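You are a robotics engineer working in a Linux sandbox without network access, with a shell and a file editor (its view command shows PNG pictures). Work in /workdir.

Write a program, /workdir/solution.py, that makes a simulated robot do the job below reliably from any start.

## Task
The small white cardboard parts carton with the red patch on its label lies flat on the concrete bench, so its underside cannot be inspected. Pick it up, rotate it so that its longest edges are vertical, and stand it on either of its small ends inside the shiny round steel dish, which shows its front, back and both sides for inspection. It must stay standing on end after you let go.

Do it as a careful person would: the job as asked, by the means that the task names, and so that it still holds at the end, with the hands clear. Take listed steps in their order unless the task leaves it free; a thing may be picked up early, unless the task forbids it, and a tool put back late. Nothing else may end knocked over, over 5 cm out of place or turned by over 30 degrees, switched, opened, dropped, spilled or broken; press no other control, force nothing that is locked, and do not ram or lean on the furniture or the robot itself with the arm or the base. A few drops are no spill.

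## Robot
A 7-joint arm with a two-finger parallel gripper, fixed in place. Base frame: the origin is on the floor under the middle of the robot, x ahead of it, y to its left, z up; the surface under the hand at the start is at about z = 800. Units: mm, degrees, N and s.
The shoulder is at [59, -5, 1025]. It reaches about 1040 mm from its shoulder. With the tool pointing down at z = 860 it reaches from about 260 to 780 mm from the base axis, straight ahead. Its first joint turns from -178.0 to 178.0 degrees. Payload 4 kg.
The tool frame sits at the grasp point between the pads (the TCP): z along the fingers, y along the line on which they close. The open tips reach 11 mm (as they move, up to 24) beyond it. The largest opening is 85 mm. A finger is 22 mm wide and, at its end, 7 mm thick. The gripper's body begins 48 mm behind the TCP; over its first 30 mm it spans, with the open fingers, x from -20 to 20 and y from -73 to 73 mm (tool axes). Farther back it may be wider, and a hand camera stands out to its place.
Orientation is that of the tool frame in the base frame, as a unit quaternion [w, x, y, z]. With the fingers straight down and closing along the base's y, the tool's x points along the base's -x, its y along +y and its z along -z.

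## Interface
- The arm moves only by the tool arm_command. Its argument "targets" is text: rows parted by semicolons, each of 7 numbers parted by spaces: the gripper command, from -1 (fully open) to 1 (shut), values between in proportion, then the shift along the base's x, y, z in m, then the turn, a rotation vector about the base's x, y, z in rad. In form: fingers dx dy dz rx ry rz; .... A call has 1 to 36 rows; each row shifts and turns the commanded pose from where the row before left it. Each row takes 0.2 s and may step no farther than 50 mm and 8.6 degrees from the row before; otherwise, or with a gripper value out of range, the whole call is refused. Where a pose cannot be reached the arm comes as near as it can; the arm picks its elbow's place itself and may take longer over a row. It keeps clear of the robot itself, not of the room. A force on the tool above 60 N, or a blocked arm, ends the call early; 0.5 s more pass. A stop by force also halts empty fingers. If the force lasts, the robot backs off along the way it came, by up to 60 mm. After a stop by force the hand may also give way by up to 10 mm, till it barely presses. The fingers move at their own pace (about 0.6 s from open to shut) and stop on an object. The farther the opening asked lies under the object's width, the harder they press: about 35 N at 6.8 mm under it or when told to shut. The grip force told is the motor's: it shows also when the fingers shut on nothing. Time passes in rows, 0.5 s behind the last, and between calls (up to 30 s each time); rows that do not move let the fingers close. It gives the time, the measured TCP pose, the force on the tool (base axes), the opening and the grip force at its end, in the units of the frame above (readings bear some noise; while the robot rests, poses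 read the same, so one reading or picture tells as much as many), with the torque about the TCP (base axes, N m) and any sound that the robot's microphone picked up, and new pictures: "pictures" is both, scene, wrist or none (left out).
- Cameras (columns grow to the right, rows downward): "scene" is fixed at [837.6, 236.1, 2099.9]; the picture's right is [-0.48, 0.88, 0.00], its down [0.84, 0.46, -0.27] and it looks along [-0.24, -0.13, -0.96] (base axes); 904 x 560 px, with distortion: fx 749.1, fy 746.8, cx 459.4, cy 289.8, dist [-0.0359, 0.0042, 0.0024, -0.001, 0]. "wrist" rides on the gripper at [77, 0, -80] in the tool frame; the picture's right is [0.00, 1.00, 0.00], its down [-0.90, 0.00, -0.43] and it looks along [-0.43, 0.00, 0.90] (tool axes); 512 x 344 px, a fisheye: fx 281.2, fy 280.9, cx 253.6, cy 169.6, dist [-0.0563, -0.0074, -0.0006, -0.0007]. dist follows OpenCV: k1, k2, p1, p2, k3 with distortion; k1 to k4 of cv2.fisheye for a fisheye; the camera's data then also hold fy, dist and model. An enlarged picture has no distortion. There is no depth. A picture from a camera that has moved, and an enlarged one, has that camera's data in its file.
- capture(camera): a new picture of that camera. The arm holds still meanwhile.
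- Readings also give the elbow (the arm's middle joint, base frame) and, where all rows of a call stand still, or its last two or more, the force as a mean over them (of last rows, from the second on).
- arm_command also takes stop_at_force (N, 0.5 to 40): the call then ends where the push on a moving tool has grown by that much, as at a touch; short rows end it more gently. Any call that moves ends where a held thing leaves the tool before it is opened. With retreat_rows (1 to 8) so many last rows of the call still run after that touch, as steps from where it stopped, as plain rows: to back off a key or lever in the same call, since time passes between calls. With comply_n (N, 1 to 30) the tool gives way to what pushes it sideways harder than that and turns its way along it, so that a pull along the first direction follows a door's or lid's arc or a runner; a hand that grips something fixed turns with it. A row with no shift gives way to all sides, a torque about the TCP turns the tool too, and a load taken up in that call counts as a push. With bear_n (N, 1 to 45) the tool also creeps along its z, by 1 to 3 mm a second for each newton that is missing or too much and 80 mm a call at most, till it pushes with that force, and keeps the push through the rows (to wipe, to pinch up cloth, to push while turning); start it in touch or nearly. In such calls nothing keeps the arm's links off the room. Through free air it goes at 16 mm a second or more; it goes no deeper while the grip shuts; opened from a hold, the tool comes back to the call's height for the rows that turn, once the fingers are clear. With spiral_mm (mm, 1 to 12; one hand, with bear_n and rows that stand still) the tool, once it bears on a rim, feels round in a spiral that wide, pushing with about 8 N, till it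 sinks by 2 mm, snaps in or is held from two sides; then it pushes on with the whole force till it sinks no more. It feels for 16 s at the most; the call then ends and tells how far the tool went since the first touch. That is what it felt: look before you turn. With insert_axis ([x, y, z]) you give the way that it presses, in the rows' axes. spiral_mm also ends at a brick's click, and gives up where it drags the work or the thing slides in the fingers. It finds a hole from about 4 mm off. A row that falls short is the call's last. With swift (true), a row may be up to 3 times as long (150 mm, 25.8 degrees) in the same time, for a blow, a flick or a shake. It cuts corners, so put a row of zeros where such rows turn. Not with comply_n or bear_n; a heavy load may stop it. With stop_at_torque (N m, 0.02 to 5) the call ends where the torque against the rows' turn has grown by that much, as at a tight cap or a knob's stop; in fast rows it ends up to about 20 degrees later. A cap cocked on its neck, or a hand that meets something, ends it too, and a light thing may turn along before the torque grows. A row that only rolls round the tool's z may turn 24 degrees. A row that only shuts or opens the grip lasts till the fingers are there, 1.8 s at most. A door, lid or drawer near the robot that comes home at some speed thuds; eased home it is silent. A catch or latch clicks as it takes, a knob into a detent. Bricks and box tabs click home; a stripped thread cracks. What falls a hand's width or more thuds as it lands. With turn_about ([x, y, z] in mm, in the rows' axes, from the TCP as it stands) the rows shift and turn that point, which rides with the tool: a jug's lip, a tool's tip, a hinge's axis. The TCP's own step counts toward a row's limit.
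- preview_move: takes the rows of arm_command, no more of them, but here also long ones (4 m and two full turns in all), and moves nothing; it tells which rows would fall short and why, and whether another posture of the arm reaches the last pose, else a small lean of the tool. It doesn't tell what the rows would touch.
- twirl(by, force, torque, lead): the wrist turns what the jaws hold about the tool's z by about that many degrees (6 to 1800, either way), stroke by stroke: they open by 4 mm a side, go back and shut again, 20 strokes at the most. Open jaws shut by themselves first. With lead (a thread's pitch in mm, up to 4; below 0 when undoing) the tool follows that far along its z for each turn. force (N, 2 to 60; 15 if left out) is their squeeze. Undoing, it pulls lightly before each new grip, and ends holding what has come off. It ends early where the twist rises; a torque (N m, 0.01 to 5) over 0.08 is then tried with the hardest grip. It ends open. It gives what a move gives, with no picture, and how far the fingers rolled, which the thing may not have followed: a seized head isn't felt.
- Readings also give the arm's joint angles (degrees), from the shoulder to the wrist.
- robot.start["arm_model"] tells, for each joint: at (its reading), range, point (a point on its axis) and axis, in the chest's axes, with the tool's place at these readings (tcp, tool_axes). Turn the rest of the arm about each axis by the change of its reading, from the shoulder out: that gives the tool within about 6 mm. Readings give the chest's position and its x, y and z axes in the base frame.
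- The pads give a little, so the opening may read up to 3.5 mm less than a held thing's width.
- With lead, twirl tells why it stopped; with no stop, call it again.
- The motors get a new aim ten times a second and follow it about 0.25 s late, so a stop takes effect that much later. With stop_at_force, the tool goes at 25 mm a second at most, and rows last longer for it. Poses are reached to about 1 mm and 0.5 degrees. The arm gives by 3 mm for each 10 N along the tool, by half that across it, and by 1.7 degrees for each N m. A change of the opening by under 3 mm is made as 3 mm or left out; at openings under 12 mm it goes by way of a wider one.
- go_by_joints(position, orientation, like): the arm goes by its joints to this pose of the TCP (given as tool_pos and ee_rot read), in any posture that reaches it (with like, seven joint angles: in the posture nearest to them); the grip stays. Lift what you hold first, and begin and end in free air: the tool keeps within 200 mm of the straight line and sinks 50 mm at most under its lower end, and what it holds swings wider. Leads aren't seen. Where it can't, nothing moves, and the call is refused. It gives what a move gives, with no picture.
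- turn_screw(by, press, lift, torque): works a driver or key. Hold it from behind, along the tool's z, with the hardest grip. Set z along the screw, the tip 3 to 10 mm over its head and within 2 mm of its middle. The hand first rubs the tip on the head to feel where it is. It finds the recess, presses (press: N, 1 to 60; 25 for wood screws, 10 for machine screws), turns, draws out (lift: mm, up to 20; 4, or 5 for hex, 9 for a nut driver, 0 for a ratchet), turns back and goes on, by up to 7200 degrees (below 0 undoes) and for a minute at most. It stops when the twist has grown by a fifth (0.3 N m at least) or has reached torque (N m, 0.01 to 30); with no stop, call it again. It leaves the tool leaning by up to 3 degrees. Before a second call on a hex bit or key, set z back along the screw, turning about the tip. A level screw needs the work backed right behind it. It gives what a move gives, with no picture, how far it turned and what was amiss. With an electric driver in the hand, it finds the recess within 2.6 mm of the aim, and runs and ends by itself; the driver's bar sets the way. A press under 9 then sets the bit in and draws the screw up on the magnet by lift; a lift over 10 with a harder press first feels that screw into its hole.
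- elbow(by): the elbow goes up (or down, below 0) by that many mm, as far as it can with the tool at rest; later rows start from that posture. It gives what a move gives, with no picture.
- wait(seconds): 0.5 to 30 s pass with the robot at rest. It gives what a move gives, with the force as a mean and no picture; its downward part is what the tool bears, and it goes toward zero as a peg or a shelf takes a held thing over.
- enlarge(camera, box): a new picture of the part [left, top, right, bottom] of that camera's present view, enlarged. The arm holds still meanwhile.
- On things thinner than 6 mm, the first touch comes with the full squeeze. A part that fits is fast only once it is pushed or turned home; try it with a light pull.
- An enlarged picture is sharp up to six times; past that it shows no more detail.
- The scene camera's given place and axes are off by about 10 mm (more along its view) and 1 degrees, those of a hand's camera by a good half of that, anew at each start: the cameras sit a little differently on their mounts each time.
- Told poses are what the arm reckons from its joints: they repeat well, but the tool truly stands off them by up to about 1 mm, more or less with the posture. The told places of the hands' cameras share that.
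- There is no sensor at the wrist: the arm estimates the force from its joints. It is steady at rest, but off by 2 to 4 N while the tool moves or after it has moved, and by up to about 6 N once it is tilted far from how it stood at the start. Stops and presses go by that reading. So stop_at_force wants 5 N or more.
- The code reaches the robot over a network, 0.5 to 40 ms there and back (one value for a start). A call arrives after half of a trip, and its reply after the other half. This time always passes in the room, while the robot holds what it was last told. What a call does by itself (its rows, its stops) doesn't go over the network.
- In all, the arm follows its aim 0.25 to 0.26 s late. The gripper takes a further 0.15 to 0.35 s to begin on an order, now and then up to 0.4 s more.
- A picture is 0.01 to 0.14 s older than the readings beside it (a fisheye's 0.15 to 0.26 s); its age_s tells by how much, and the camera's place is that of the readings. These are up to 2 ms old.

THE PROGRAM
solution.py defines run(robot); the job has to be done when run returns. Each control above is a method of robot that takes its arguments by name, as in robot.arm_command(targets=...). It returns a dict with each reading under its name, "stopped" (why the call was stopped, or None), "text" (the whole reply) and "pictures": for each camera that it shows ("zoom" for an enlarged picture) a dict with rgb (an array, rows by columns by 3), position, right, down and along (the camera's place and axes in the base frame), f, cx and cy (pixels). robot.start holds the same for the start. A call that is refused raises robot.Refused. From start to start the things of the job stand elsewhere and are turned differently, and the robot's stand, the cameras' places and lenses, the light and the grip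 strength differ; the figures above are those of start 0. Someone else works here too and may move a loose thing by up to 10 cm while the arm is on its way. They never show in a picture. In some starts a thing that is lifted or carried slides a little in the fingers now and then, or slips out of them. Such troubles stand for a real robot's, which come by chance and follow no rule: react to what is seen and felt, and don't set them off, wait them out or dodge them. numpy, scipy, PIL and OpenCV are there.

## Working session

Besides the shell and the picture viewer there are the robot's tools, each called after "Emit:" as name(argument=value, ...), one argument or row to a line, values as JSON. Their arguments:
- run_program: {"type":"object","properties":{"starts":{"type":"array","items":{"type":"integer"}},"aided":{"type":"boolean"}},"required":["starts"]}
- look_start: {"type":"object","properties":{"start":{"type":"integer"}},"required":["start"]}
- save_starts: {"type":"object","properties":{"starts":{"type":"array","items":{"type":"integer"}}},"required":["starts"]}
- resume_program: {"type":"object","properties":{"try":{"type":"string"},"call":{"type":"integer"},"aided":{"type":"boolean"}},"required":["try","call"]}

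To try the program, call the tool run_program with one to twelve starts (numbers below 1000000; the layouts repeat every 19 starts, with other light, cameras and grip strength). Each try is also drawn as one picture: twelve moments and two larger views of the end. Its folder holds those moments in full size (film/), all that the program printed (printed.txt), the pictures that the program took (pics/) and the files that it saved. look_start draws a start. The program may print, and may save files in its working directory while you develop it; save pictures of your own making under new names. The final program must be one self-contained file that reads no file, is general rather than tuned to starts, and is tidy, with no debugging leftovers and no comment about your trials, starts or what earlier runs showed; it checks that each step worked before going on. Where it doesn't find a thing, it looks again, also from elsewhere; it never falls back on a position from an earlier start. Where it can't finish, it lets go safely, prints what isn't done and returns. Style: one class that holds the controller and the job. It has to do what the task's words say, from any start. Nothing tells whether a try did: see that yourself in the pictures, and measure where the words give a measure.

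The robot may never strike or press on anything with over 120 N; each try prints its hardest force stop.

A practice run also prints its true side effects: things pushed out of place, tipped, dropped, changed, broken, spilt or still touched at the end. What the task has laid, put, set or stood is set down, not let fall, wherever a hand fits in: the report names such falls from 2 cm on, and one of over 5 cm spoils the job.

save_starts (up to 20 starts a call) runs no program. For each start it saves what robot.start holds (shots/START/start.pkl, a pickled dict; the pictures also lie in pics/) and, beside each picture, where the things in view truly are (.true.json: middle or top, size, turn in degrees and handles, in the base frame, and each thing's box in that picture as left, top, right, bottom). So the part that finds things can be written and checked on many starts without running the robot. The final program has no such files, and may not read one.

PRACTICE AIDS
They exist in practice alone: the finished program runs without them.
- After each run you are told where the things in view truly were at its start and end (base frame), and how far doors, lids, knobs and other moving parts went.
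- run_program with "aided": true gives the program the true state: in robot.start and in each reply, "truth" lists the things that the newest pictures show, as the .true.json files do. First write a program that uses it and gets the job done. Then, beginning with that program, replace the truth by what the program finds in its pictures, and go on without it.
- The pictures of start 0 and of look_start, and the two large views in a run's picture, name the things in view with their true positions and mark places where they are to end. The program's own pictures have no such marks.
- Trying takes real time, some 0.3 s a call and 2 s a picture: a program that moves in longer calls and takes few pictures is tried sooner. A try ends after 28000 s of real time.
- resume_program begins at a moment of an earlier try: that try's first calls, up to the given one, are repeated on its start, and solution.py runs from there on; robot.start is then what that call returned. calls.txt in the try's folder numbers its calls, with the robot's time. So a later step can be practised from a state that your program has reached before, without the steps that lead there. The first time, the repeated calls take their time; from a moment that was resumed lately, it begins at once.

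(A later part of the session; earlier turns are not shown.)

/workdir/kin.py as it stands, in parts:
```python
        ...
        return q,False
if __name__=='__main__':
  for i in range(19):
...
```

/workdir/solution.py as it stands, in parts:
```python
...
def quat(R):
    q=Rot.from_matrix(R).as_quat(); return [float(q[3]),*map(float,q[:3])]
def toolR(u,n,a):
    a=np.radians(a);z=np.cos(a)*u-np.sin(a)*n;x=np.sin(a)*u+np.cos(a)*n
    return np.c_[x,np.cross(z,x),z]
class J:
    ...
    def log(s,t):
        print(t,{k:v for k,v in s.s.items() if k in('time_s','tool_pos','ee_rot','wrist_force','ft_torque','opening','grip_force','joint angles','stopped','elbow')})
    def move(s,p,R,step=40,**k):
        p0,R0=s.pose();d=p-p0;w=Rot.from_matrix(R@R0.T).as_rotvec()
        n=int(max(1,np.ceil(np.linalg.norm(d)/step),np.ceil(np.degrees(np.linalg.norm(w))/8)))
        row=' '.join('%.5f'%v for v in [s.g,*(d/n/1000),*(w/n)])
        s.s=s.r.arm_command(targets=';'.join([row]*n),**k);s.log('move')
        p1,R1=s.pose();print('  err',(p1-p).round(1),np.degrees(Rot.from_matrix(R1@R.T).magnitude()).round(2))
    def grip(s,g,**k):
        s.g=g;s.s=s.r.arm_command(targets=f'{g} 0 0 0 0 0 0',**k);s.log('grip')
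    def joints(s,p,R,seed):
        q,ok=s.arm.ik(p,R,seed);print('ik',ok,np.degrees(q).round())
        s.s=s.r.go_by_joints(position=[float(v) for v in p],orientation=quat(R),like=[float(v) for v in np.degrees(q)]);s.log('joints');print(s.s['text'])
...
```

View /workdir/runs/002_start0/film.png

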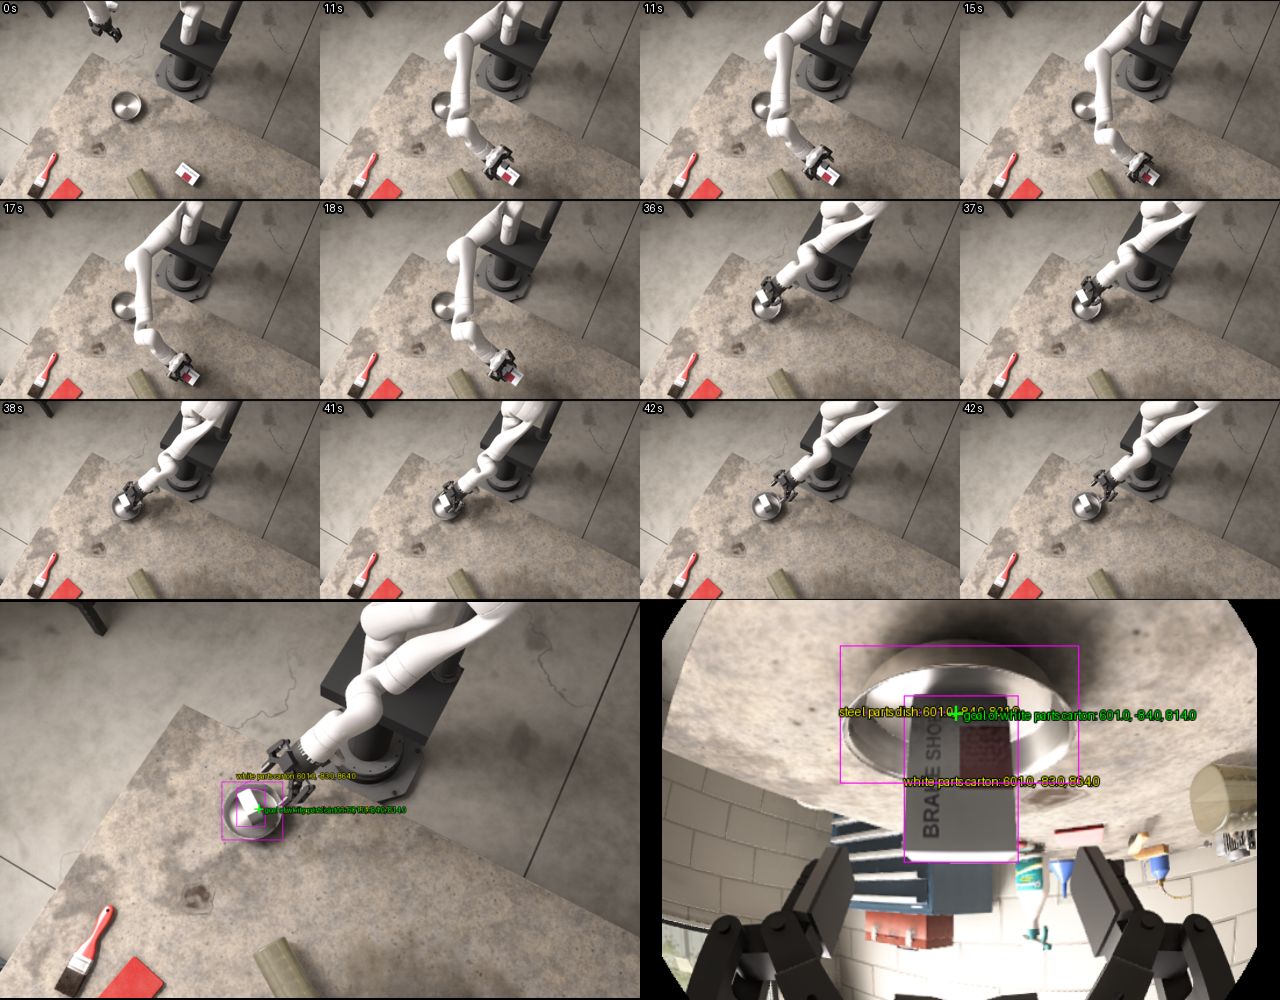

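```bash
cd /workdir; cat runs/002_start0/printed.txt | cut -c1-420; cat runs/002_start0/calls.txt | cut -c1-200; ls -R runs/002_start0
```

```text
[{'name': 'white parts carton', 'centre': [751.0, 336.0, 817.0], 'size': [100.0, 60.0, 35.0], 'yaw': 81.0, 'tilt': 0, 'foot_top_z': [800.0, 835.0]}, {'name': 'parts dish', 'top': [601.0, -84.0, 814.0], 'size': [94.0, 94.0], 'yaw': 51.0}, {'name': 'steel parts dish', 'centre': [601.0, -84.0, 821.0], 'size': [150.0, 146.0, 42.0], 'yaw': 51.0, 'tilt': 0, 'foot_top_z': [800.0, 842.0]}]
ik True [ -9.  69. -64.  46.  19.  61.  61.]
joints {'stopped': None, 'time_s': 10.6, 'tool_pos': [746.8, 308.7, 955.1], 'ee_rot': [-0.248, 0.703, 0.6, 0.29], 'wrist_force': [-0.8, -2.6, -0.1], 'ft_torque': [0.37, -0.19, -0.04], 'opening': 85.3, 'grip_force': 0.1, 'joint angles': [-8.7, 68.1, -61.3, 45.4, 15.9, 61.1, 62.3], 'elbow': [442.9, -67.8, 1186.9]}
time_s: 10.6
tool_pos: [746.8, 308.7, 955.1]
ee_rot: [-0.248, 0.703, 0.6, 0.29]
wrist_force: [-0.8, -2.6, -0.1]
ft_torque: [0.37, -0.19, -0.04]
opening: 85.3
grip_force: 0.1
joint angles: [-8.7, 68.1, -61.3, 45.4, 15.9, 61.1, 62.3]
elbow: [442.9, -67.8, 1186.9]
chest position: [0.3, 0.0, 1024.6]
chest axes: [[1.0, 0.0, 0.0], [0.0, 1.0, 0.0], [0.0, 0.0, 1.0]]
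move {'stopped': None, 'time_s': 11.3, 'tool_pos': [746.8, 308.6, 955.3], 'ee_rot': [-0.248, 0.703, 0.6, 0.291], 'wrist_force': [-0.9, -2.5, -0.1], 'ft_torque': [0.36, -0.19, -0.04], 'opening': 85.3, 'grip_force': 0.2, 'joint angles': [-8.8, 68.1, -61.3, 45.5, 15.9, 61.1, 62.3], 'elbow': [442.0, -68.0, 1186.9]}
  err [0.2 0.3 0.3] 0.08
move {'stopped': None, 'time_s': 12.5, 'tool_pos': [749.9, 327.5, 875.8], 'ee_rot': [-0.248, 0.701, 0.601, 0.292], 'wrist_force': [-2.5, 0.6, 1.3], 'ft_torque': [-0.09, -0.45, -0.23], 'opening': 85.3, 'grip_force': 0.0, 'joint angles': [-7.7, 74.0, -59.6, 48.4, 16.7, 53.3, 65.3], 'elbow': [457.9, -62.0, 1146.0]}
  err [ 0.2 -0.6  0.8] 0.24
move {'stopped': None, 'time_s': 15.1, 'tool_pos': [749.0, 328.2, 823.4], 'ee_rot': [-0.248, 0.701, 0.601, 0.292], 'wrist_force': [-2.4, -1.6, 2.1], 'ft_torque': [0.07, -0.35, -0.23], 'opening': 85.3, 'grip_force': 0.0, 'joint angles': [-8.2, 78.7, -60.4, 49.8, 19.4, 49.5, 66.8], 'elbow': [466.0, -67.0, 1113.0]}
  err [-0.7  0.1 -1.6] 0.24
time_s: 15.1
tool_pos: [749.0, 328.2, 823.4]
ee_rot: [-0.248, 0.701, 0.601, 0.292]
wrist_force: [-2.4, -1.6, 2.1]
ft_torque: [0.07, -0.35, -0.23]
opening: 85.3
grip_force: 0.0
joint angles: [-8.2, 78.7, -60.4, 49.8, 19.4, 49.5, 66.8]
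elbow: [466.0, -67.0, 1113.0]
joints allow a turn about the tool's z of: [270.0, -120.0]
chest position: [0.3, 0.0, 1024.6]
chest axes: [[1.0, 0.0, 0.0], [0.0, 1.0, 0.0], [0.0, 0.0, 1.0]]
grip {'stopped': None, 'time_s': 16.8, 'tool_pos': [749.5, 327.6, 824.7], 'ee_rot': [-0.249, 0.702, 0.601, 0.289], 'wrist_force': [-0.6, -0.1, 3.6], 'ft_torque': [-0.29, -0.13, -0.11], 'opening': 59.8, 'grip_force': 34.7, 'joint angles': [-8.0, 78.6, -60.2, 49.3, 19.3, 50.1, 66.5], 'elbow': [466.1, -66.1, 1113.9]}
time_s: 16.8
tool_pos: [749.5, 327.6, 824.7]
ee_rot: [-0.249, 0.702, 0.601, 0.289]
wrist_force: [-0.6, -0.1, 3.6]
mean force: [-1.31, -0.59, 2.92]
ft_torque: [-0.29, -0.13, -0.11]
opening: 59.8
grip_force: 34.7
joint angles: [-8.0, 78.6, -60.2, 49.3, 19.3, 50.1, 66.5]
elbow: [466.1, -66.1, 1113.9]
joints allow a turn about the tool's z of: [270.0, -120.0]
chest position: [0.2, 0.0, 1024.6]
chest axes: [[1.0, 0.0, 0.0001], [0.0, 1.0, 0.0], [-0.0001, 0.0, 1.0]]
move {'stopped': None, 'time_s': 18.1, 'tool_pos': [749.5, 328.2, 943.5], 'ee_rot': [-0.249, 0.704, 0.598, 0.292], 'wrist_force': [-1.7, -1.1, -3.3], 'ft_torque': [0.28, -0.23, 0.01], 'opening': 59.8, 'grip_force': 34.3, 'joint angles': [-6.7, 69.4, -60.9, 44.6, 16.2, 59.5, 61.7], 'elbow': [448.0, -54.9, 1178.1]}
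  err [-0.2  0.1 -1.5] 0.31
wait {'stopped': None, 'time_s': 19.6, 'tool_pos': [749.6, 328.2, 944.0], 'ee_rot': [-0.25, 0.703, 0.598, 0.293], 'wrist_force': [-1.6, -0.8, -1.3], 'ft_torque': [-0.02, -0.16, -0.01], 'opening': 59.8, 'grip_force': 34.8, 'joint angles': [-6.8, 69.4, -60.9, 44.7, 16.2, 59.4, 61.8], 'elbow': [448.0, -54.9, 1178.1]}
ik True [  48.   32.   58.  121.  -43.    2. -175.]
joints {'stopped': None, 'time_s': 36.3, 'tool_pos': [594.8, -79.7, 942.4], 'ee_rot': [0.365, 0.268, 0.885, -0.112], 'wrist_force': [-3.1, 0.8, -4.5], 'ft_torque': [-0.43, -0.62, 0.01], 'opening': 59.8, 'grip_force': 34.1, 'joint angles': [49.2, 33.4, 60.4, 121.0, -56.9, 3.8, -161.6], 'elbow': [220.9, 173.1, 1373.1]}
time_s: 36.3
tool_pos: [594.8, -79.7, 942.4]
ee_rot: [0.365, 0.268, 0.885, -0.112]
wrist_force: [-3.1, 0.8, -4.5]
ft_torque: [-0.43, -0.62, 0.01]
opening: 59.8
grip_force: 34.1
joint angles: [49.2, 33.4, 60.4, 121.0, -56.9, 3.8, -161.6]
elbow: [220.9, 173.1, 1373.1]
chest position: [0.3, 0.0, 1024.6]
chest axes: [[1.0, 0.0, 0.0], [0.0, 1.0, 0.0], [0.0, 0.0, 1.0]]
move {'stopped': None, 'time_s': 37.0, 'tool_pos': [593.5, -80.3, 941.8], 'ee_rot': [0.367, 0.27, 0.884, -0.109], 'wrist_force': [-2.5, 0.6, -3.8], 'ft_torque': [-0.19, -0.54, -0.15], 'opening': 59.8, 'grip_force': 33.8, 'joint angles': [48.0, 32.4, 58.5, 121.6, -57.2, 2.2, -161.1], 'elbow': [220.0, 165.0, 1377.0]}
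  err [-0.9 -0.8 -0.2] 0.31
move {'stopped': None, 'time_s': 38.2, 'tool_pos': [594.8, -77.6, 881.7], 'ee_rot': [0.366, 0.267, 0.884, -0.114], 'wrist_force': [-2.7, 0.9, -2.9], 'ft_torque': [-0.13, -0.47, 0.13], 'opening': 59.8, 'grip_force': 33.4, 'joint angles': [31.0, 34.4, 32.9, 123.7, -51.4, -14.0, -168.2], 'elbow': [269.1, 118.1, 1369.9]}
  err [ 0.4  1.9 -0.3] 0.36
move {'stopped': "stopped in row 1: the force on the tool changed by as much as was asked; the commanded pose now lies on the row's line, as far along as the tool got", 'time_s': 39.5, 'tool_pos': [595.0, -79.1, 872.6], 'ee_rot': [0.371, 0.269, 0.882, -0.113], 'wrist_force': [-3.3, 0.0, -1.6], 'ft_torque': [-0.09, -0.32, 0.0], 'opening': 59.8, 'grip_force': 34.4, 'joint angles': [27.6, 35.1, 28.4, 124.4, -49.0, -17.6
  err [ 0.6  0.4 25.6] 0.63
time_s: 39.5
tool_pos: [595.0, -79.1, 872.6]
ee_rot: [0.371, 0.269, 0.882, -0.113]
wrist_force: [-3.3, 0.0, -1.6]
ft_torque: [-0.09, -0.32, 0.0]
opening: 59.8
grip_force: 34.4
joint angles: [27.6, 35.1, 28.4, 124.4, -49.0, -17.6, -170.9]
elbow: [279.0, 108.0, 1366.9]
joints allow a turn about the tool's z of: [30.0, -360.0]
chest position: [0.3, 0.0, 1024.6]
chest axes: [[1.0, 0.0, 0.0], [0.0, 1.0, 0.0], [0.0, 0.0, 1.0]]
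stopped in row 1: the force on the tool changed by as much as was asked; the commanded pose now lies on the row's line, as far along as the tool got
grip {'stopped': None, 'time_s': 40.7, 'tool_pos': [595.1, -79.1, 872.6], 'ee_rot': [0.366, 0.269, 0.884, -0.113], 'wrist_force': [-4.0, 1.3, -1.2], 'ft_torque': [-0.31, -0.56, -0.08], 'opening': 85.3, 'grip_force': 0.1, 'joint angles': [28.3, 35.1, 29.7, 123.9, -49.9, -15.9, -169.7], 'elbow': [277.9, 110.0, 1367.0]}
move {'stopped': None, 'time_s': 42.1, 'tool_pos': [541.4, -43.0, 936.7], 'ee_rot': [0.365, 0.269, 0.884, -0.112], 'wrist_force': [-4.1, -0.3, -0.2], 'ft_torque': [-0.14, -0.5, 0.22], 'opening': 85.3, 'grip_force': 0.0, 'joint angles': [63.8, 33.4, 69.4, 129.5, -76.2, 2.6, -146.9], 'elbow': [173.1, 207.9, 1373.1]}
  err [-1.   0.4  0.5] 0.15
[{'name': 'white parts carton', 'centre': [601.0, -83.0, 864.0], 'size': [100.0, 60.0, 35.0], 'yaw': 64.0, 'tilt': 90, 'foot_top_z': [814.0, 914.0]}, {'name': 'parts dish', 'top': [601.0, -84.0, 814.0], 'size': [94.0, 94.0], 'yaw': 51.0}, {'name': 'steel parts dish', 'centre': [601.0, -84.0, 821.0], 'size': [150.0, 146.0, 42.0], 'yaw': 51.0, 'tilt': 0, 'foot_top_z': [800.0, 842.0]}]
1 10.6 s go_by_joints
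2 11.3 s arm_command
3 12.5 s arm_command
4 15.1 s arm_command
5 16.8 s arm_command
6 18.1 s arm_command
7 19.6 s wait
8 36.3 s go_by_joints
9 37.0 s arm_command
10 38.2 s arm_command
11 39.5 s arm_command
12 40.7 s arm_command
13 42.1 s arm_command
runs/002_start0:
calls.txt
film
film.png
pics
printed.txt
solution.py

runs/002_start0/film:
00_0s.png
01_11s.png
02_11s.png
03_15s.png
04_17s.png
05_18s.png
06_36s.png
07_37s.png
08_38s.png
09_41s.png
10_42s.png
11_42s.png

runs/002_start0/pics:
000_scene.json
000_scene.png
000_wrist.json
000_wrist.png
003_scene.json
003_scene.png
003_wrist.json
003_wrist.png
004_scene.json
004_scene.png
004_wrist.json
004_wrist.png
005_scene.json
005_scene.png
005_wrist.json
005_wrist.png
006_scene.json
006_scene.png
006_wrist.json
006_wrist.png
007_scene.json
007_scene.png
007_wrist.json
007_wrist.png
011_scene.json
011_scene.png
011_wrist.json
011_wrist.png
012_scene.json
012_scene.png
012_wrist.json
012_wrist.png
013_scene.json
013_scene.png
013_wrist.json
013_wrist.png
014_scene.json
014_scene.png
014_wrist.json
014_wrist.png
015_scene.json
015_scene.png
015_wrist.json
015_wrist.png
```

```bash
cd /workdir; cat > mont.py <<'E'
import sys,cv2,numpy as np,glob
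def mont(files,out,cols=3,w=512):
    ims=[]
    for f in files:
        im=cv2.imread(f) if isinstance(f,str) else f
        im=cv2.resize(im,(w,int(w*im.shape[0]/im.shape[1])),interpolation=cv2.INTER_AREA if w<im.shape[1] else cv2.INTER_CUBIC)
        if isinstance(f,str): cv2.putText(im,f.replace('runs/','').replace('pics/',''),(4,14),0,.45,(0,255,255),1)
        ims.append(im)
    h=max(i.shape[0] for i in ims)
    ims=[np.pad(i,((0,h-i.shape[0]),(0,0),(0,0))) for i in ims]
    while len(ims)%cols: ims.append(np.zeros_like(ims[0]))
    cv2.imwrite(out,np.vstack([np.hstack(ims[i:i+cols]) for i in range(0,len(ims),cols)]))
if __name__=='__main__':
    mont(sys.argv[4:],sys.argv[1],int(sys.argv[2]),int(sys.argv[3]))
E
python3 mont.py pics/m.png 3 600 $(ls runs/002_start0/pics/*wrist.png | tail -n +2)
```

```text
(no output)
```

View /workdir/pics/m.png

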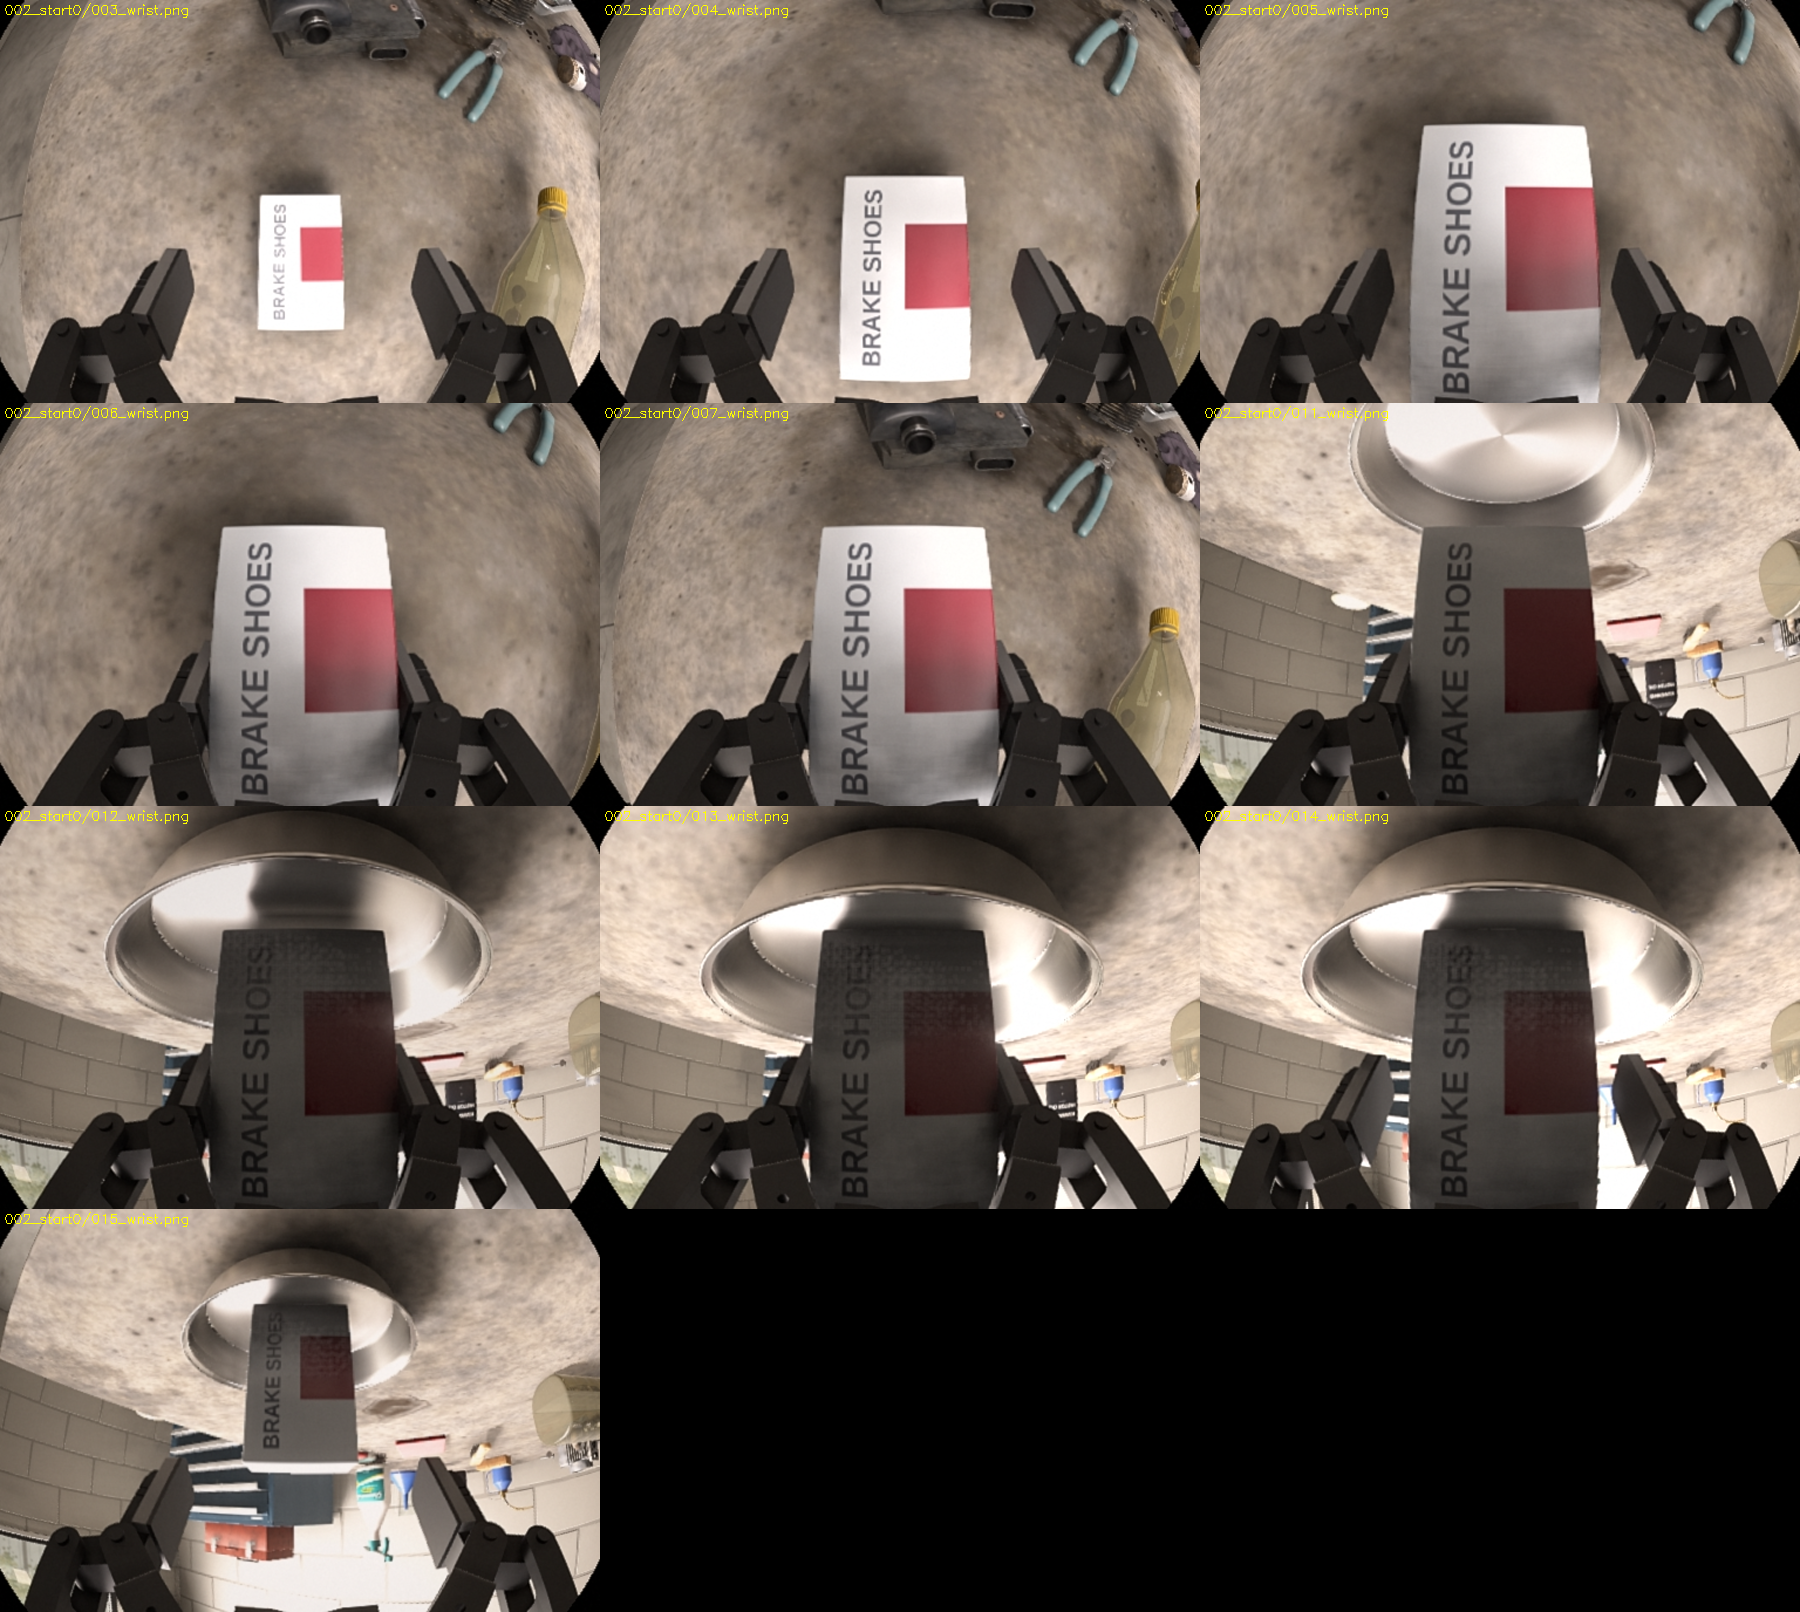

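```bash
cd /workdir; cp solution.py proto0.py; sed -n '1,/^def run/p' proto0.py | sed '$d' > base0.py; cp base0.py solution.py; cat >> solution.py <<'E'
import cv2
def proj(c,p):
    d=p-c['position'];x,y,z=d@c['right'],d@c['down'],d@c['along']
    return np.array([c['cx']+c['f']*x/z,c['cy']+c['f']*y/z])
def run(robot):
    j=J(robot);T=robot.start['truth']
    t={x['name']:x for x in T}
    c=np.array(t['white parts carton']['centre']);yaw=np.radians(t['white parts carton']['yaw']);d=np.array(t['parts dish']['top'])
    u=np.array([np.cos(yaw),np.sin(yaw),0])
    if u@(c-[59,0,0])<0:u=-u
    cam=robot.start['pictures']['scene']
    def zoom(p,h=70):
        m=proj(cam,p);r=robot.enlarge(camera='scene',box=[int(m[0]-h*1.4),int(m[1]-h),int(m[0]+h*1.4),int(m[1]+h)])
        print({k:(v if k!='pictures' else {a:{x:(y if x!='rgb' else y.shape) for x,y in b.items()} for a,b in v.items()}) for k,v in r.items()})
    zoom(c,50);zoom(d,80)
    az=np.arctan2(c[1],c[0]);R=toolR(u,Z,45);p=c-8*u+8*Z
    j.joints(p+130*Z-20*u,R,np.array([-az,.8,0,1.2,0,.3,0]))
    j.move(p+40*Z,R);j.move(p,R,stop_at_force=10)
    j.grip(1)
    P=np.array([740,60,1000.])
    X=np.array([1.,0,0]);Y=np.array([0,1.,0])
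    j.move(p+150*Z,R)
    for k,(uu,nn) in enumerate([(np.array([.7071,0,.7071]),np.array([-.7071,0,.7071])),(np.array([.7071,.7071,0]),np.array([-.7071,.7071,0])),(np.array([.7071,0,-.7071]),np.array([-.7071,0,-.7071])),(np.array([.7071,-.7071,0]),np.array([-.7071,-.7071,0]))]):
        RR=toolR(uu,nn,45)
        if k==2: RR=Rot.from_rotvec(X*0.4).as_matrix()@RR
        print(robot.preview_move(targets='1 0 0 0.01 0 0 0'))
        j.s=robot.go_by_joints(position=list(P),orientation=quat(RR));j.log('j')
        zoom(P-60*X,150)
        r=robot.capture(camera='wrist');print(r.keys())
    r=robot.enlarge(camera='wrist',box=[150,60,370,300]);print({x:(y if x!='rgb' else y.shape) for x,y in r['pictures']['zoom'].items()})
E
```

```text
(no output)
```

Emit:
run_program(
  starts=[2],
  aided=true,
)

```text
start 2: the program crashed; ended at 32 s after 21 calls; force stops 0; side effects: white carton is still touched; picture: runs/003_start2/film.png
truly, at the start (base frame, mm): white parts carton middle [688.0, 74.0, 817.0], turned -121.0 degrees; parts dish top [702.0, -127.0, 814.0], turned -128.0 degrees; steel parts dish middle [702.0, -127.0, 821.0], turned -128.0 degrees
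truly, at the end (base frame, mm): white parts carton middle [751.0, 62.0, 999.0], turned -159.0 degrees; parts dish top [702.0, -127.0, 814.0], turned -128.0 degrees; steel parts dish middle [702.0, -127.0, 821.0], turned -128.0 degrees; petrol bottle middle [932.0, 229.0, 843.0], turned 149.0 degrees; bottle cap middle [997.0, 338.0, 843.0], turned 149.0 degrees
 its own': '', 'truth': [{'name': 'white parts carton', 'centre': [751.0, 62.0, 999.0], 'size': [100.0, 60.0, 35.0], 'yaw': -159.0, 'tilt': 130, 'foot_top_z': [943.0, 1055.0]}, {'name': 'parts dish', 'top': [702.0, -127.0, 814.0], 'size': [94.0, 94.0], 'yaw': -128.0}, {'name': 'steel parts dish', 'centre': [702.0, -127.0, 821.0], 'size': [150.0, 146.0, 42.0], 'yaw': -128.0, 'tilt': 0, 'foot_top_z': [800.0, 842.0]}, {'name': 'petrol bottle', 'centre': [932.0, 229.0, 843.0], 'size': [86.0, 86.0, 263.0], 'yaw': 149.0, 'tilt': 90, 'foot_top_z': [797.0, 889.0]}, {'name': 'bottle cap', 'centre': [997.0, 338.0, 843.0], 'size': [34.0, 34.0, 16.0], 'yaw': 149.0, 'tilt': 90, 'foot_top_z': [825.0, 861.0]}], 'pictures': {'zoom': {'position': array([ 799., -179., 1656.]), 'right': array([0.5857, 0.8106, 0.    ]), 'down': array([ 0.7644, -0.5523, -0.3328]), 'along': array([-0.2697,  0.1949, -0.943 ]), 'f': 1244.0, 'cx': 228.2, 'cy': 292.3, 'age_s': 0.031, 'rgb': (564, 904, 3)}}}
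dict_keys(['stopped', 'text', 'taken', 'truth', 'pictures'])
{'stopped': None, 'text': 'every row is in reach', 'every row is in reach': '', 'truth': [{'name': 'white parts carton', 'centre': [751.0, 62.0, 999.0], 'size': [100.0, 60.0, 35.0], 'yaw': -159.0, 'tilt': 130, 'foot_top_z': [943.0, 1055.0]}, {'name': 'parts dish', 'top': [702.0, -127.0, 814.0], 'size': [94.0, 94.0], 'yaw': -128.0}, {'name': 'steel parts dish', 'centre': [702.0, -127.0, 821.0], 'size': [150.0, 146.0, 42.0], 'yaw': -128.0, 'tilt': 0, 'foot_top_z': [800.0, 842.0]}, {'name': 'petrol bottle', 'centre': [932.0, 229.0, 843.0], 'size': [86.0, 86.0, 263.0], 'yaw': 149.0, 'tilt': 90, 'foot_top_z': [797.0, 889.0]}, {'name': 'bottle cap', 'centre': [997.0, 338.0, 843.0], 'size': [34.0, 34.0, 16.0], 'yaw': 149.0, 'tilt': 90, 'foot_top_z': [825.0, 861.0]}], 'pictures': {}}
Traceback (most recent call last):
  File "solution.py", line 79, in run
    j.s=robot.go_by_joints(position=list(P),orientation=quat(RR));j.log('j')
        ~~~~~~~~~~~~~~~~~~^^^^^^^^^^^^^^^^^^^^^^^^^^^^^^^^^^^^^^^
Refused: it found no way there; nothing moved
```

```bash
cd /workdir; cut -c1-300 runs/003_start2/printed.txt | head -60; ls runs/003_start2/pics; python3 mont.py pics/m.png 3 600 $(ls runs/003_start2/pics/*.png | tail -n +3)
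```

```text
{'stopped': None, 'text': '5.61 times; it has an f, cx and cy of its own', '5.61 times; it has an f, cx and cy of its own': '', 'truth': [{'name': 'white parts carton', 'centre': [688.0, 74.0, 817.0], 'size': [100.0, 60.0, 35.0], 'yaw': -121.0, 'tilt': 0, 'foot_top_z': [800.0, 835.0]}, {'name': 'par
{'stopped': None, 'text': '3.50 times; it has an f, cx and cy of its own', '3.50 times; it has an f, cx and cy of its own': '', 'truth': [{'name': 'white parts carton', 'centre': [688.0, 74.0, 817.0], 'size': [100.0, 60.0, 35.0], 'yaw': -121.0, 'tilt': 0, 'foot_top_z': [800.0, 835.0]}, {'name': 'par
ik True [-48.  56. -65.  85.  13.  40.  59.]
joints {'stopped': None, 'time_s': 12.2, 'tool_pos': [674.3, 50.2, 955.0], 'ee_rot': [-0.188, 0.804, 0.457, 0.331], 'wrist_force': [2.1, -0.7, 3.2], 'ft_torque': [-0.18, 0.3, 0.08], 'opening': 85.2, 'grip_force': 0.1, 'joint angles': [-47.4, 56.1, -64.8, 84.8, 12.7, 40.5, 58.9], 'elbow': [287.0, -26
time_s: 12.2
tool_pos: [674.3, 50.2, 955.0]
ee_rot: [-0.188, 0.804, 0.457, 0.331]
wrist_force: [2.1, -0.7, 3.2]
ft_torque: [-0.18, 0.3, 0.08]
opening: 85.2
grip_force: 0.1
joint angles: [-47.4, 56.1, -64.8, 84.8, 12.7, 40.5, 58.9]
elbow: [287.0, -261.0, 1264.1]
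chest position: [-0.1, -0.1, 1024.8]
chest axes: [[1.0, 0.0, 0.0], [0.0, 1.0, 0.0], [0.0, 0.0, 1.0]]
move {'stopped': None, 'time_s': 13.3, 'tool_pos': [683.4, 67.0, 865.1], 'ee_rot': [-0.189, 0.804, 0.454, 0.335], 'wrist_force': [0.6, -0.7, 3.2], 'ft_torque': [0.13, -0.01, 0.04], 'opening': 85.2, 'grip_force': 0.0, 'joint angles': [-43.9, 63.8, -59.7, 88.2, 15.9, 29.9, 60.9], 'elbow': [324.0, -266
  err [-0.5 -0.1  0.1] 0.25
move {'stopped': None, 'time_s': 15.4, 'tool_pos': [683.5, 66.7, 824.8], 'ee_rot': [-0.189, 0.804, 0.454, 0.335], 'wrist_force': [1.6, -1.4, 3.2], 'ft_torque': [-0.09, 0.2, 0.16], 'opening': 85.2, 'grip_force': 0.0, 'joint angles': [-43.2, 67.6, -57.8, 88.8, 17.4, 26.4, 62.5], 'elbow': [336.0, -270.
  err [-0.4 -0.4 -0.2] 0.25
grip {'stopped': None, 'time_s': 17.2, 'tool_pos': [683.2, 66.9, 825.0], 'ee_rot': [-0.188, 0.805, 0.454, 0.333], 'wrist_force': [1.5, -1.9, 3.5], 'ft_torque': [-0.08, 0.32, 0.16], 'opening': 60.0, 'grip_force': 20.7, 'joint angles': [-43.1, 67.4, -57.7, 88.9, 17.4, 26.4, 62.3], 'elbow': [335.8, -26
move {'stopped': None, 'time_s': 18.6, 'tool_pos': [683.8, 67.7, 975.2], 'ee_rot': [-0.188, 0.805, 0.454, 0.333], 'wrist_force': [1.5, -1.1, 0.7], 'ft_torque': [0.03, 0.15, 0.07], 'opening': 60.0, 'grip_force': 20.6, 'joint angles': [-44.7, 54.2, -64.2, 82.5, 11.3, 41.7, 57.1], 'elbow': [294.0, -244
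  err [-0.1  0.6  0.2] 0.16
{'stopped': None, 'text': 'every row is in reach', 'every row is in reach': '', 'truth': [{'name': 'white parts carton', 'centre': [688.0, 75.0, 968.0], 'size': [100.0, 60.0, 35.0], 'yaw': -121.0, 'tilt': 0, 'foot_top_z': [950.0, 985.0]}, {'name': 'parts dish', 'top': [702.0, -127.0, 814.0], 'size':
j {'stopped': None, 'time_s': 25.5, 'tool_pos': [740.2, 60.2, 999.8], 'ee_rot': [-0.001, 0.707, 0.001, 0.707], 'wrist_force': [1.7, -3.8, -1.1], 'ft_torque': [0.26, -0.02, 0.59], 'opening': 60.0, 'grip_force': 20.1, 'joint angles': [-14.4, 54.3, -33.4, 119.7, -5.8, -81.9, 27.4], 'elbow': [387.9, -90
{'stopped': None, 'text': '1.85 times; it has an f, cx and cy of its own', '1.85 times; it has an f, cx and cy of its own': '', 'truth': [{'name': 'white parts carton', 'centre': [750.0, 62.0, 1000.0], 'size': [100.0, 60.0, 35.0], 'yaw': -180.0, 'tilt': 45, 'foot_top_z': [952.0, 1048.0]}, {'name': '
dict_keys(['stopped', 'text', 'taken', 'truth', 'pictures'])
{'stopped': None, 'text': 'every row is in reach', 'every row is in reach': '', 'truth': [{'name': 'white parts carton', 'centre': [750.0, 62.0, 1000.0], 'size': [100.0, 60.0, 35.0], 'yaw': -180.0, 'tilt': 45, 'foot_top_z': [952.0, 1048.0]}, {'name': 'parts dish', 'top': [702.0, -127.0, 814.0], 'siz
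j {'stopped': None, 'time_s': 28.9, 'tool_pos': [740.0, 60.3, 999.8], 'ee_rot': [0.498, 0.503, 0.501, 0.498], 'wrist_force': [1.6, -3.8, -0.5], 'ft_torque': [0.07, 0.12, 0.59], 'opening': 60.0, 'grip_force': 20.2, 'joint angles': [23.1, 48.6, 19.5, 121.1, -9.9, -75.4, 77.6], 'elbow': [353.9, 119.1, 
{'stopped': None, 'text': '1.85 times; it has an f, cx and cy of its own', '1.85 times; it has an f, cx and cy of its own': '', 'truth': [{'name': 'white parts carton', 'centre': [750.0, 62.0, 999.0], 'size': [100.0, 60.0, 35.0], 'yaw': -135.0, 'tilt': 90, 'foot_top_z': [969.0, 1030.0]}, {'name': 'p
dict_keys(['stopped', 'text', 'taken', 'truth', 'pictures'])
{'stopped': None, 'text': 'every row is in reach', 'every row is in reach': '', 'truth': [{'name': 'white parts carton', 'centre': [750.0, 62.0, 999.0], 'size': [100.0, 60.0, 35.0], 'yaw': -135.0, 'tilt': 90, 'foot_top_z': [969.0, 1030.0]}, {'name': 'parts dish', 'top': [702.0, -127.0, 814.0], 'size
j {'stopped': None, 'time_s': 31.9, 'tool_pos': [740.5, 60.0, 999.5], 'ee_rot': [0.693, 0.143, 0.693, 0.14], 'wrist_force': [0.2, -3.7, -0.7], 'ft_torque': [0.15, 0.02, 0.41], 'opening': 60.0, 'grip_force': 20.4, 'joint angles': [41.9, 58.2, 48.1, 121.7, -9.5, -71.5, 120.1], 'elbow': [332.8, 235.1, 
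{'stopped': None, 'text': '1.85 times; it has an f, cx and cy of its own', '1.85 times; it has an f, cx and cy of its own': '', 'truth': [{'name': 'white parts carton', 'centre': [751.0, 62.0, 999.0], 'size': [100.0, 60.0, 35.0], 'yaw': -159.0, 'tilt': 130, 'foot_top_z': [943.0, 1055.0]}, {'name': '
dict_keys(['stopped', 'text', 'taken', 'truth', 'pictures'])
{'stopped': None, 'text': 'every row is in reach', 'every row is in reach': '', 'truth': [{'name': 'white parts carton', 'centre': [751.0, 62.0, 999.0], 'size': [100.0, 60.0, 35.0], 'yaw': -159.0, 'tilt': 130, 'foot_top_z': [943.0, 1055.0]}, {'name': 'parts dish', 'top': [702.0, -127.0, 814.0], 'siz
Traceback (most recent call last):
  File "solution.py", line 79, in run
    j.s=robot.go_by_joints(position=list(P),orientation=quat(RR));j.log('j')
        ~~~~~~~~~~~~~~~~~~^^^^^^^^^^^^^^^^^^^^^^^^^^^^^^^^^^^^^^^
Refused: it found no way there; nothing moved
000_scene.json
000_scene.png
000_wrist.json
000_wrist.png
001_zoom.json
001_zoom.png
002_zoom.json
002_zoom.png
013_zoom.json
013_zoom.png
014_wrist.json
014_wrist.png
017_zoom.json
017_zoom.png
018_wrist.json
018_wrist.png
022_zoom.json
022_zoom.png
023_wrist.json
023_wrist.png
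```

View /workdir/pics/m.png

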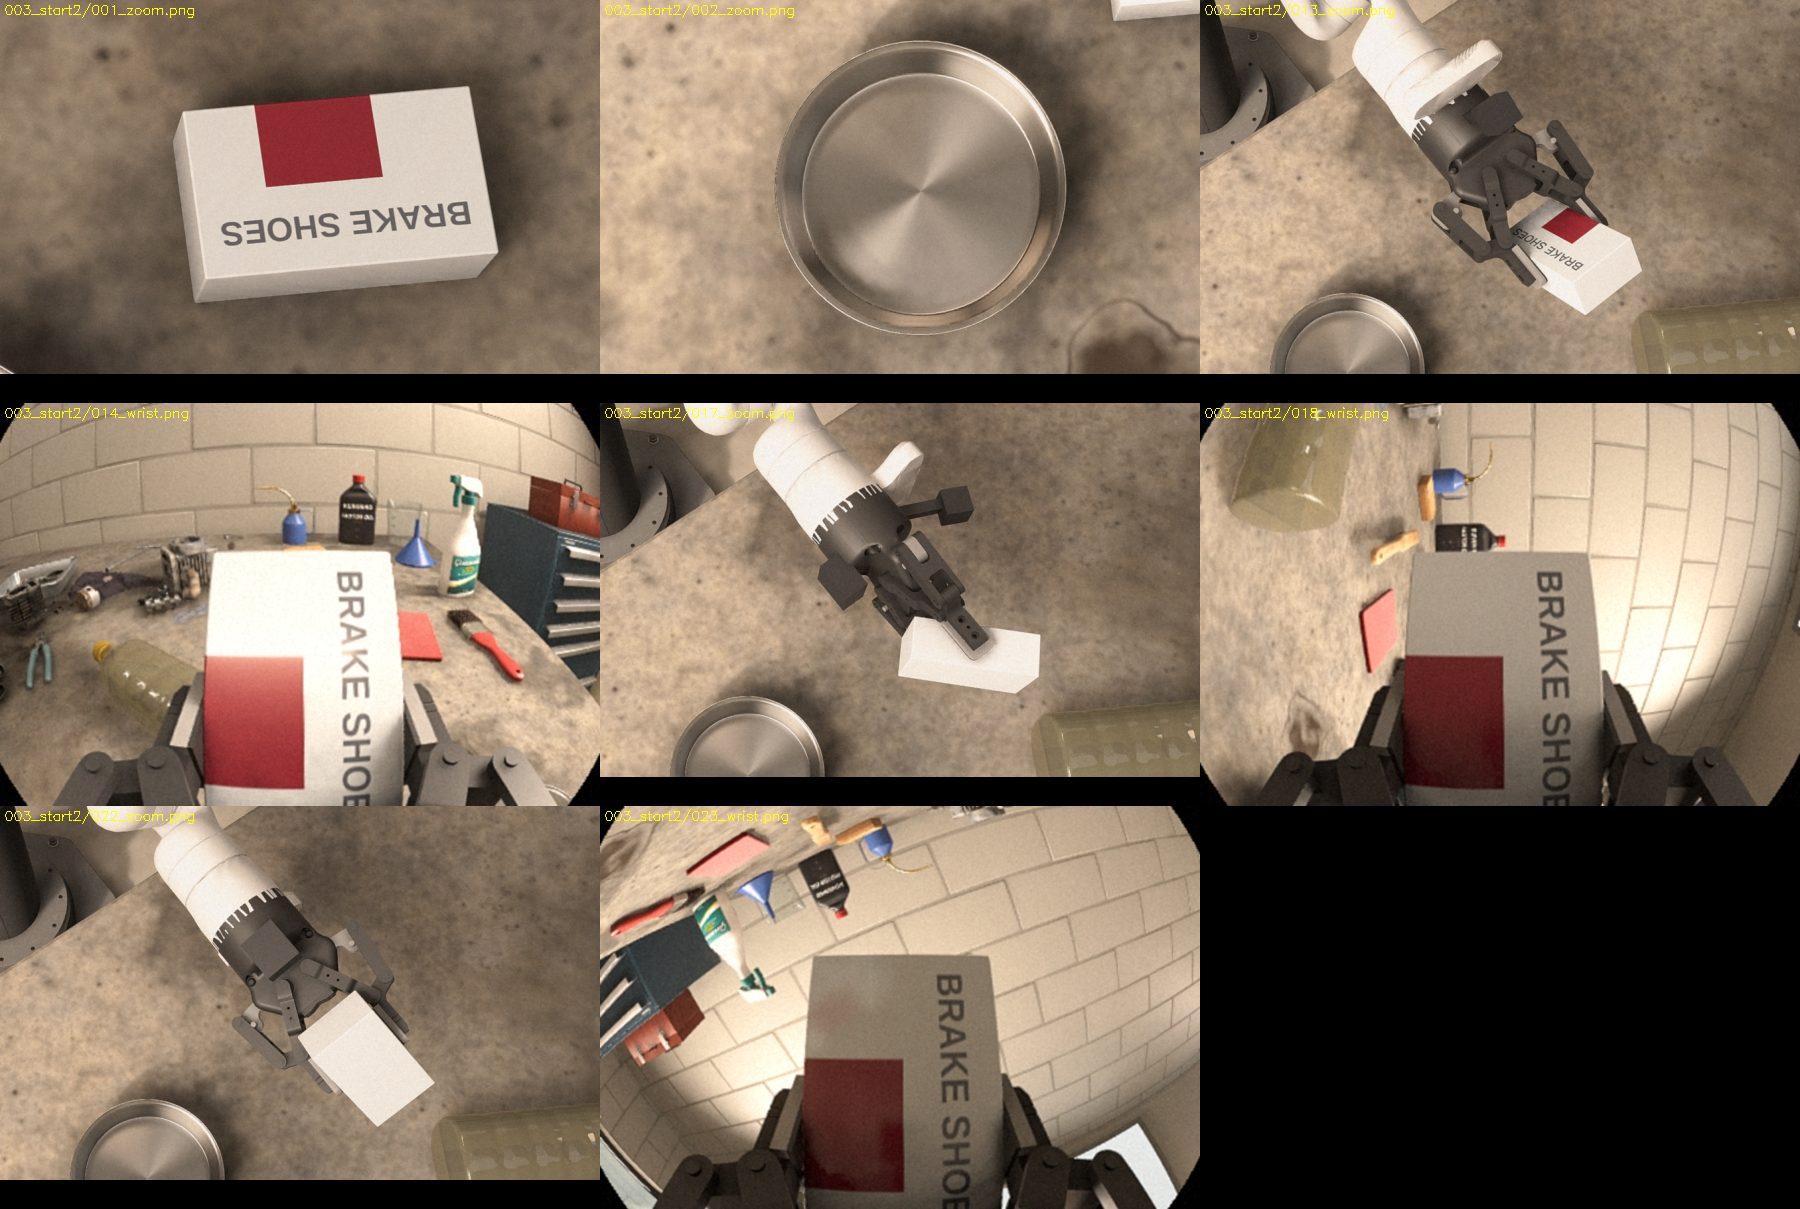

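```bash
cd /workdir; cat > fing.py <<'E'
import pickle,numpy as np,cv2
from scipy.spatial.transform import Rotation as Rot
from mont import mont
def proj(c,P):
    d=np.asarray(P,float)-c['position'];x,y,z=d@c['right'],d@c['down'],d@c['along']
    r=np.hypot(x,y)+1e-9;t=np.arctan2(r,z);k=c['dist'];td=t*(1+k[0]*t**2+k[1]*t**4+k[2]*t**6+k[3]*t**8)
    return np.stack([c['cx']+c['f']*td*x/r,c['cy']+c['fy']*td*y/r],-1)
ims=[]
for i in range(19):
    s=pickle.load(open(f'shots/{i}/start.pkl','rb'));c=s['pictures']['wrist']
    w,x,y,z=s['ee_rot'];R=Rot.from_quat([x,y,z,w]).as_matrix();p=np.array(s['tool_pos'])
    print(i,(R.T@(c['position']-p)).round(1),(R.T@c['along']).round(3),(R.T@c['right']).round(3),c['f'],c['cx'],c['cy'],c['dist'],c['age_s'],s['opening'])
    im=cv2.resize(c['rgb'][...,::-1],None,fx=2,fy=2,interpolation=cv2.INTER_CUBIC)
    im=(255*(im/255.)**.6).astype(np.uint8)
    for sy in(-1,1):
        P=np.array([[11,42.6*sy,11],[-11,42.6*sy,11],[-11,42.6*sy,-26],[11,42.6*sy,-26]])@R.T+p
        for q in proj(c,P): cv2.circle(im,tuple(((q+.5)*2-.5).round().astype(int)),2,(0,255,0),-1)
    ims.append(im[360:,100:-100])
mont(ims[:12],'pics/m.png',2,824)
E
python3 fing.py
```

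```text
0 [ 77.9   0.1 -80.2] [-0.43  -0.     0.903] [0.001 1.    0.001] 281.2 253.6 169.6 [-0.0563 -0.0074 -0.0006 -0.0007] 0.224 85.3
1 [ 77.8   0.2 -80.2] [-0.431  0.002  0.902] [ 0.002  1.    -0.001] 281.2 253.6 169.6 [-0.0563 -0.0074 -0.0006 -0.0007] 0.215 85.2
2 [ 76.8  -0.7 -80.7] [-0.431  0.     0.902] [0.001 1.    0.   ] 281.2 253.6 169.6 [-0.0563 -0.0074 -0.0006 -0.0007] 0.199 85.2
3 [ 76.6   0.7 -80.4] [-0.43   0.     0.903] [-0.     1.    -0.001] 281.2 253.6 169.6 [-0.0563 -0.0074 -0.0006 -0.0007] 0.183 85.0
4 [ 76.2   0.1 -80.5] [-0.43   0.     0.903] [0.001 1.    0.   ] 281.2 253.6 169.6 [-0.0563 -0.0074 -0.0006 -0.0007] 0.24 85.3
5 [ 77.6  -0.3 -80.6] [-0.43   0.001  0.903] [ 0.001  1.    -0.   ] 281.2 253.6 169.6 [-0.0563 -0.0074 -0.0006 -0.0007] 0.227 85.2
6 [ 76.7   0.4 -80.9] [-0.431  0.     0.902] [ 0.  1. -0.] 281.2 253.6 169.6 [-0.0563 -0.0074 -0.0006 -0.0007] 0.192 85.1
7 [ 77.   -0.6 -80.3] [-0.431 -0.003  0.902] [-0.001  1.     0.003] 281.2 253.6 169.6 [-0.0563 -0.0074 -0.0006 -0.0007] 0.223 85.2
8 [ 77.1  -0.  -80.4] [-0.43  -0.002  0.903] [0.    1.    0.002] 281.2 253.6 169.6 [-0.0563 -0.0074 -0.0006 -0.0007] 0.213 85.1
9 [ 76.7   0.6 -80.3] [-0.431 -0.     0.903] [0.001 1.    0.001] 281.2 253.6 169.6 [-0.0563 -0.0074 -0.0006 -0.0007] 0.168 85.1
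10 [ 77.4   0.  -80.5] [-0.429  0.001  0.903] [ 0.     1.    -0.001] 281.2 253.6 169.6 [-0.0563 -0.0074 -0.0006 -0.0007] 0.189 85.2
11 [ 77.7  -0.  -80.8] [-0.431  0.001  0.902] [ 0.001  1.    -0.001] 281.2 253.6 169.6 [-0.0563 -0.0074 -0.0006 -0.0007] 0.179 85.1
12 [ 77.    0.5 -80.1] [-0.431  0.001  0.902] [ 0.001  1.    -0.   ] 281.2 253.6 169.6 [-0.0563 -0.0074 -0.0006 -0.0007] 0.188 85.2
13 [ 76.1  -0.2 -80.3] [-0.429  0.     0.903] [-0.001  1.    -0.001] 281.2 253.6 169.6 [-0.0563 -0.0074 -0.0006 -0.0007] 0.218 85.0
14 [ 77.   -0.7 -80.5] [-0.432  0.     0.902] [-0.  1. -0.] 281.2 253.6 169.6 [-0.0563 -0.0074 -0.0006 -0.0007] 0.227 85.2
15 [ 76.2  -0.1 -80.5] [-0.43  -0.002  0.903] [-0.     1.     0.002] 281.2 253.6 169.6 [-0.0563 -0.0074 -0.0006 -0.0007] 0.21 85.3
16 [ 77.2   0.5 -80.6] [-0.429  0.     0.903] [0. 1. 0.] 281.2 253.6 169.6 [-0.0563 -0.0074 -0.0006 -0.0007] 0.21 85.1
17 [ 77.   -0.5 -80.4] [-0.431  0.     0.902] [ 0.  1. -0.] 281.2 253.6 169.6 [-0.0563 -0.0074 -0.0006 -0.0007] 0.198 85.1
18 [ 77.5   0.3 -80.3] [-0.429  0.001  0.903] [ 0.002  1.    -0.001] 281.2 253.6 169.6 [-0.0563 -0.0074 -0.0006 -0.0007] 0.208 85.1
```

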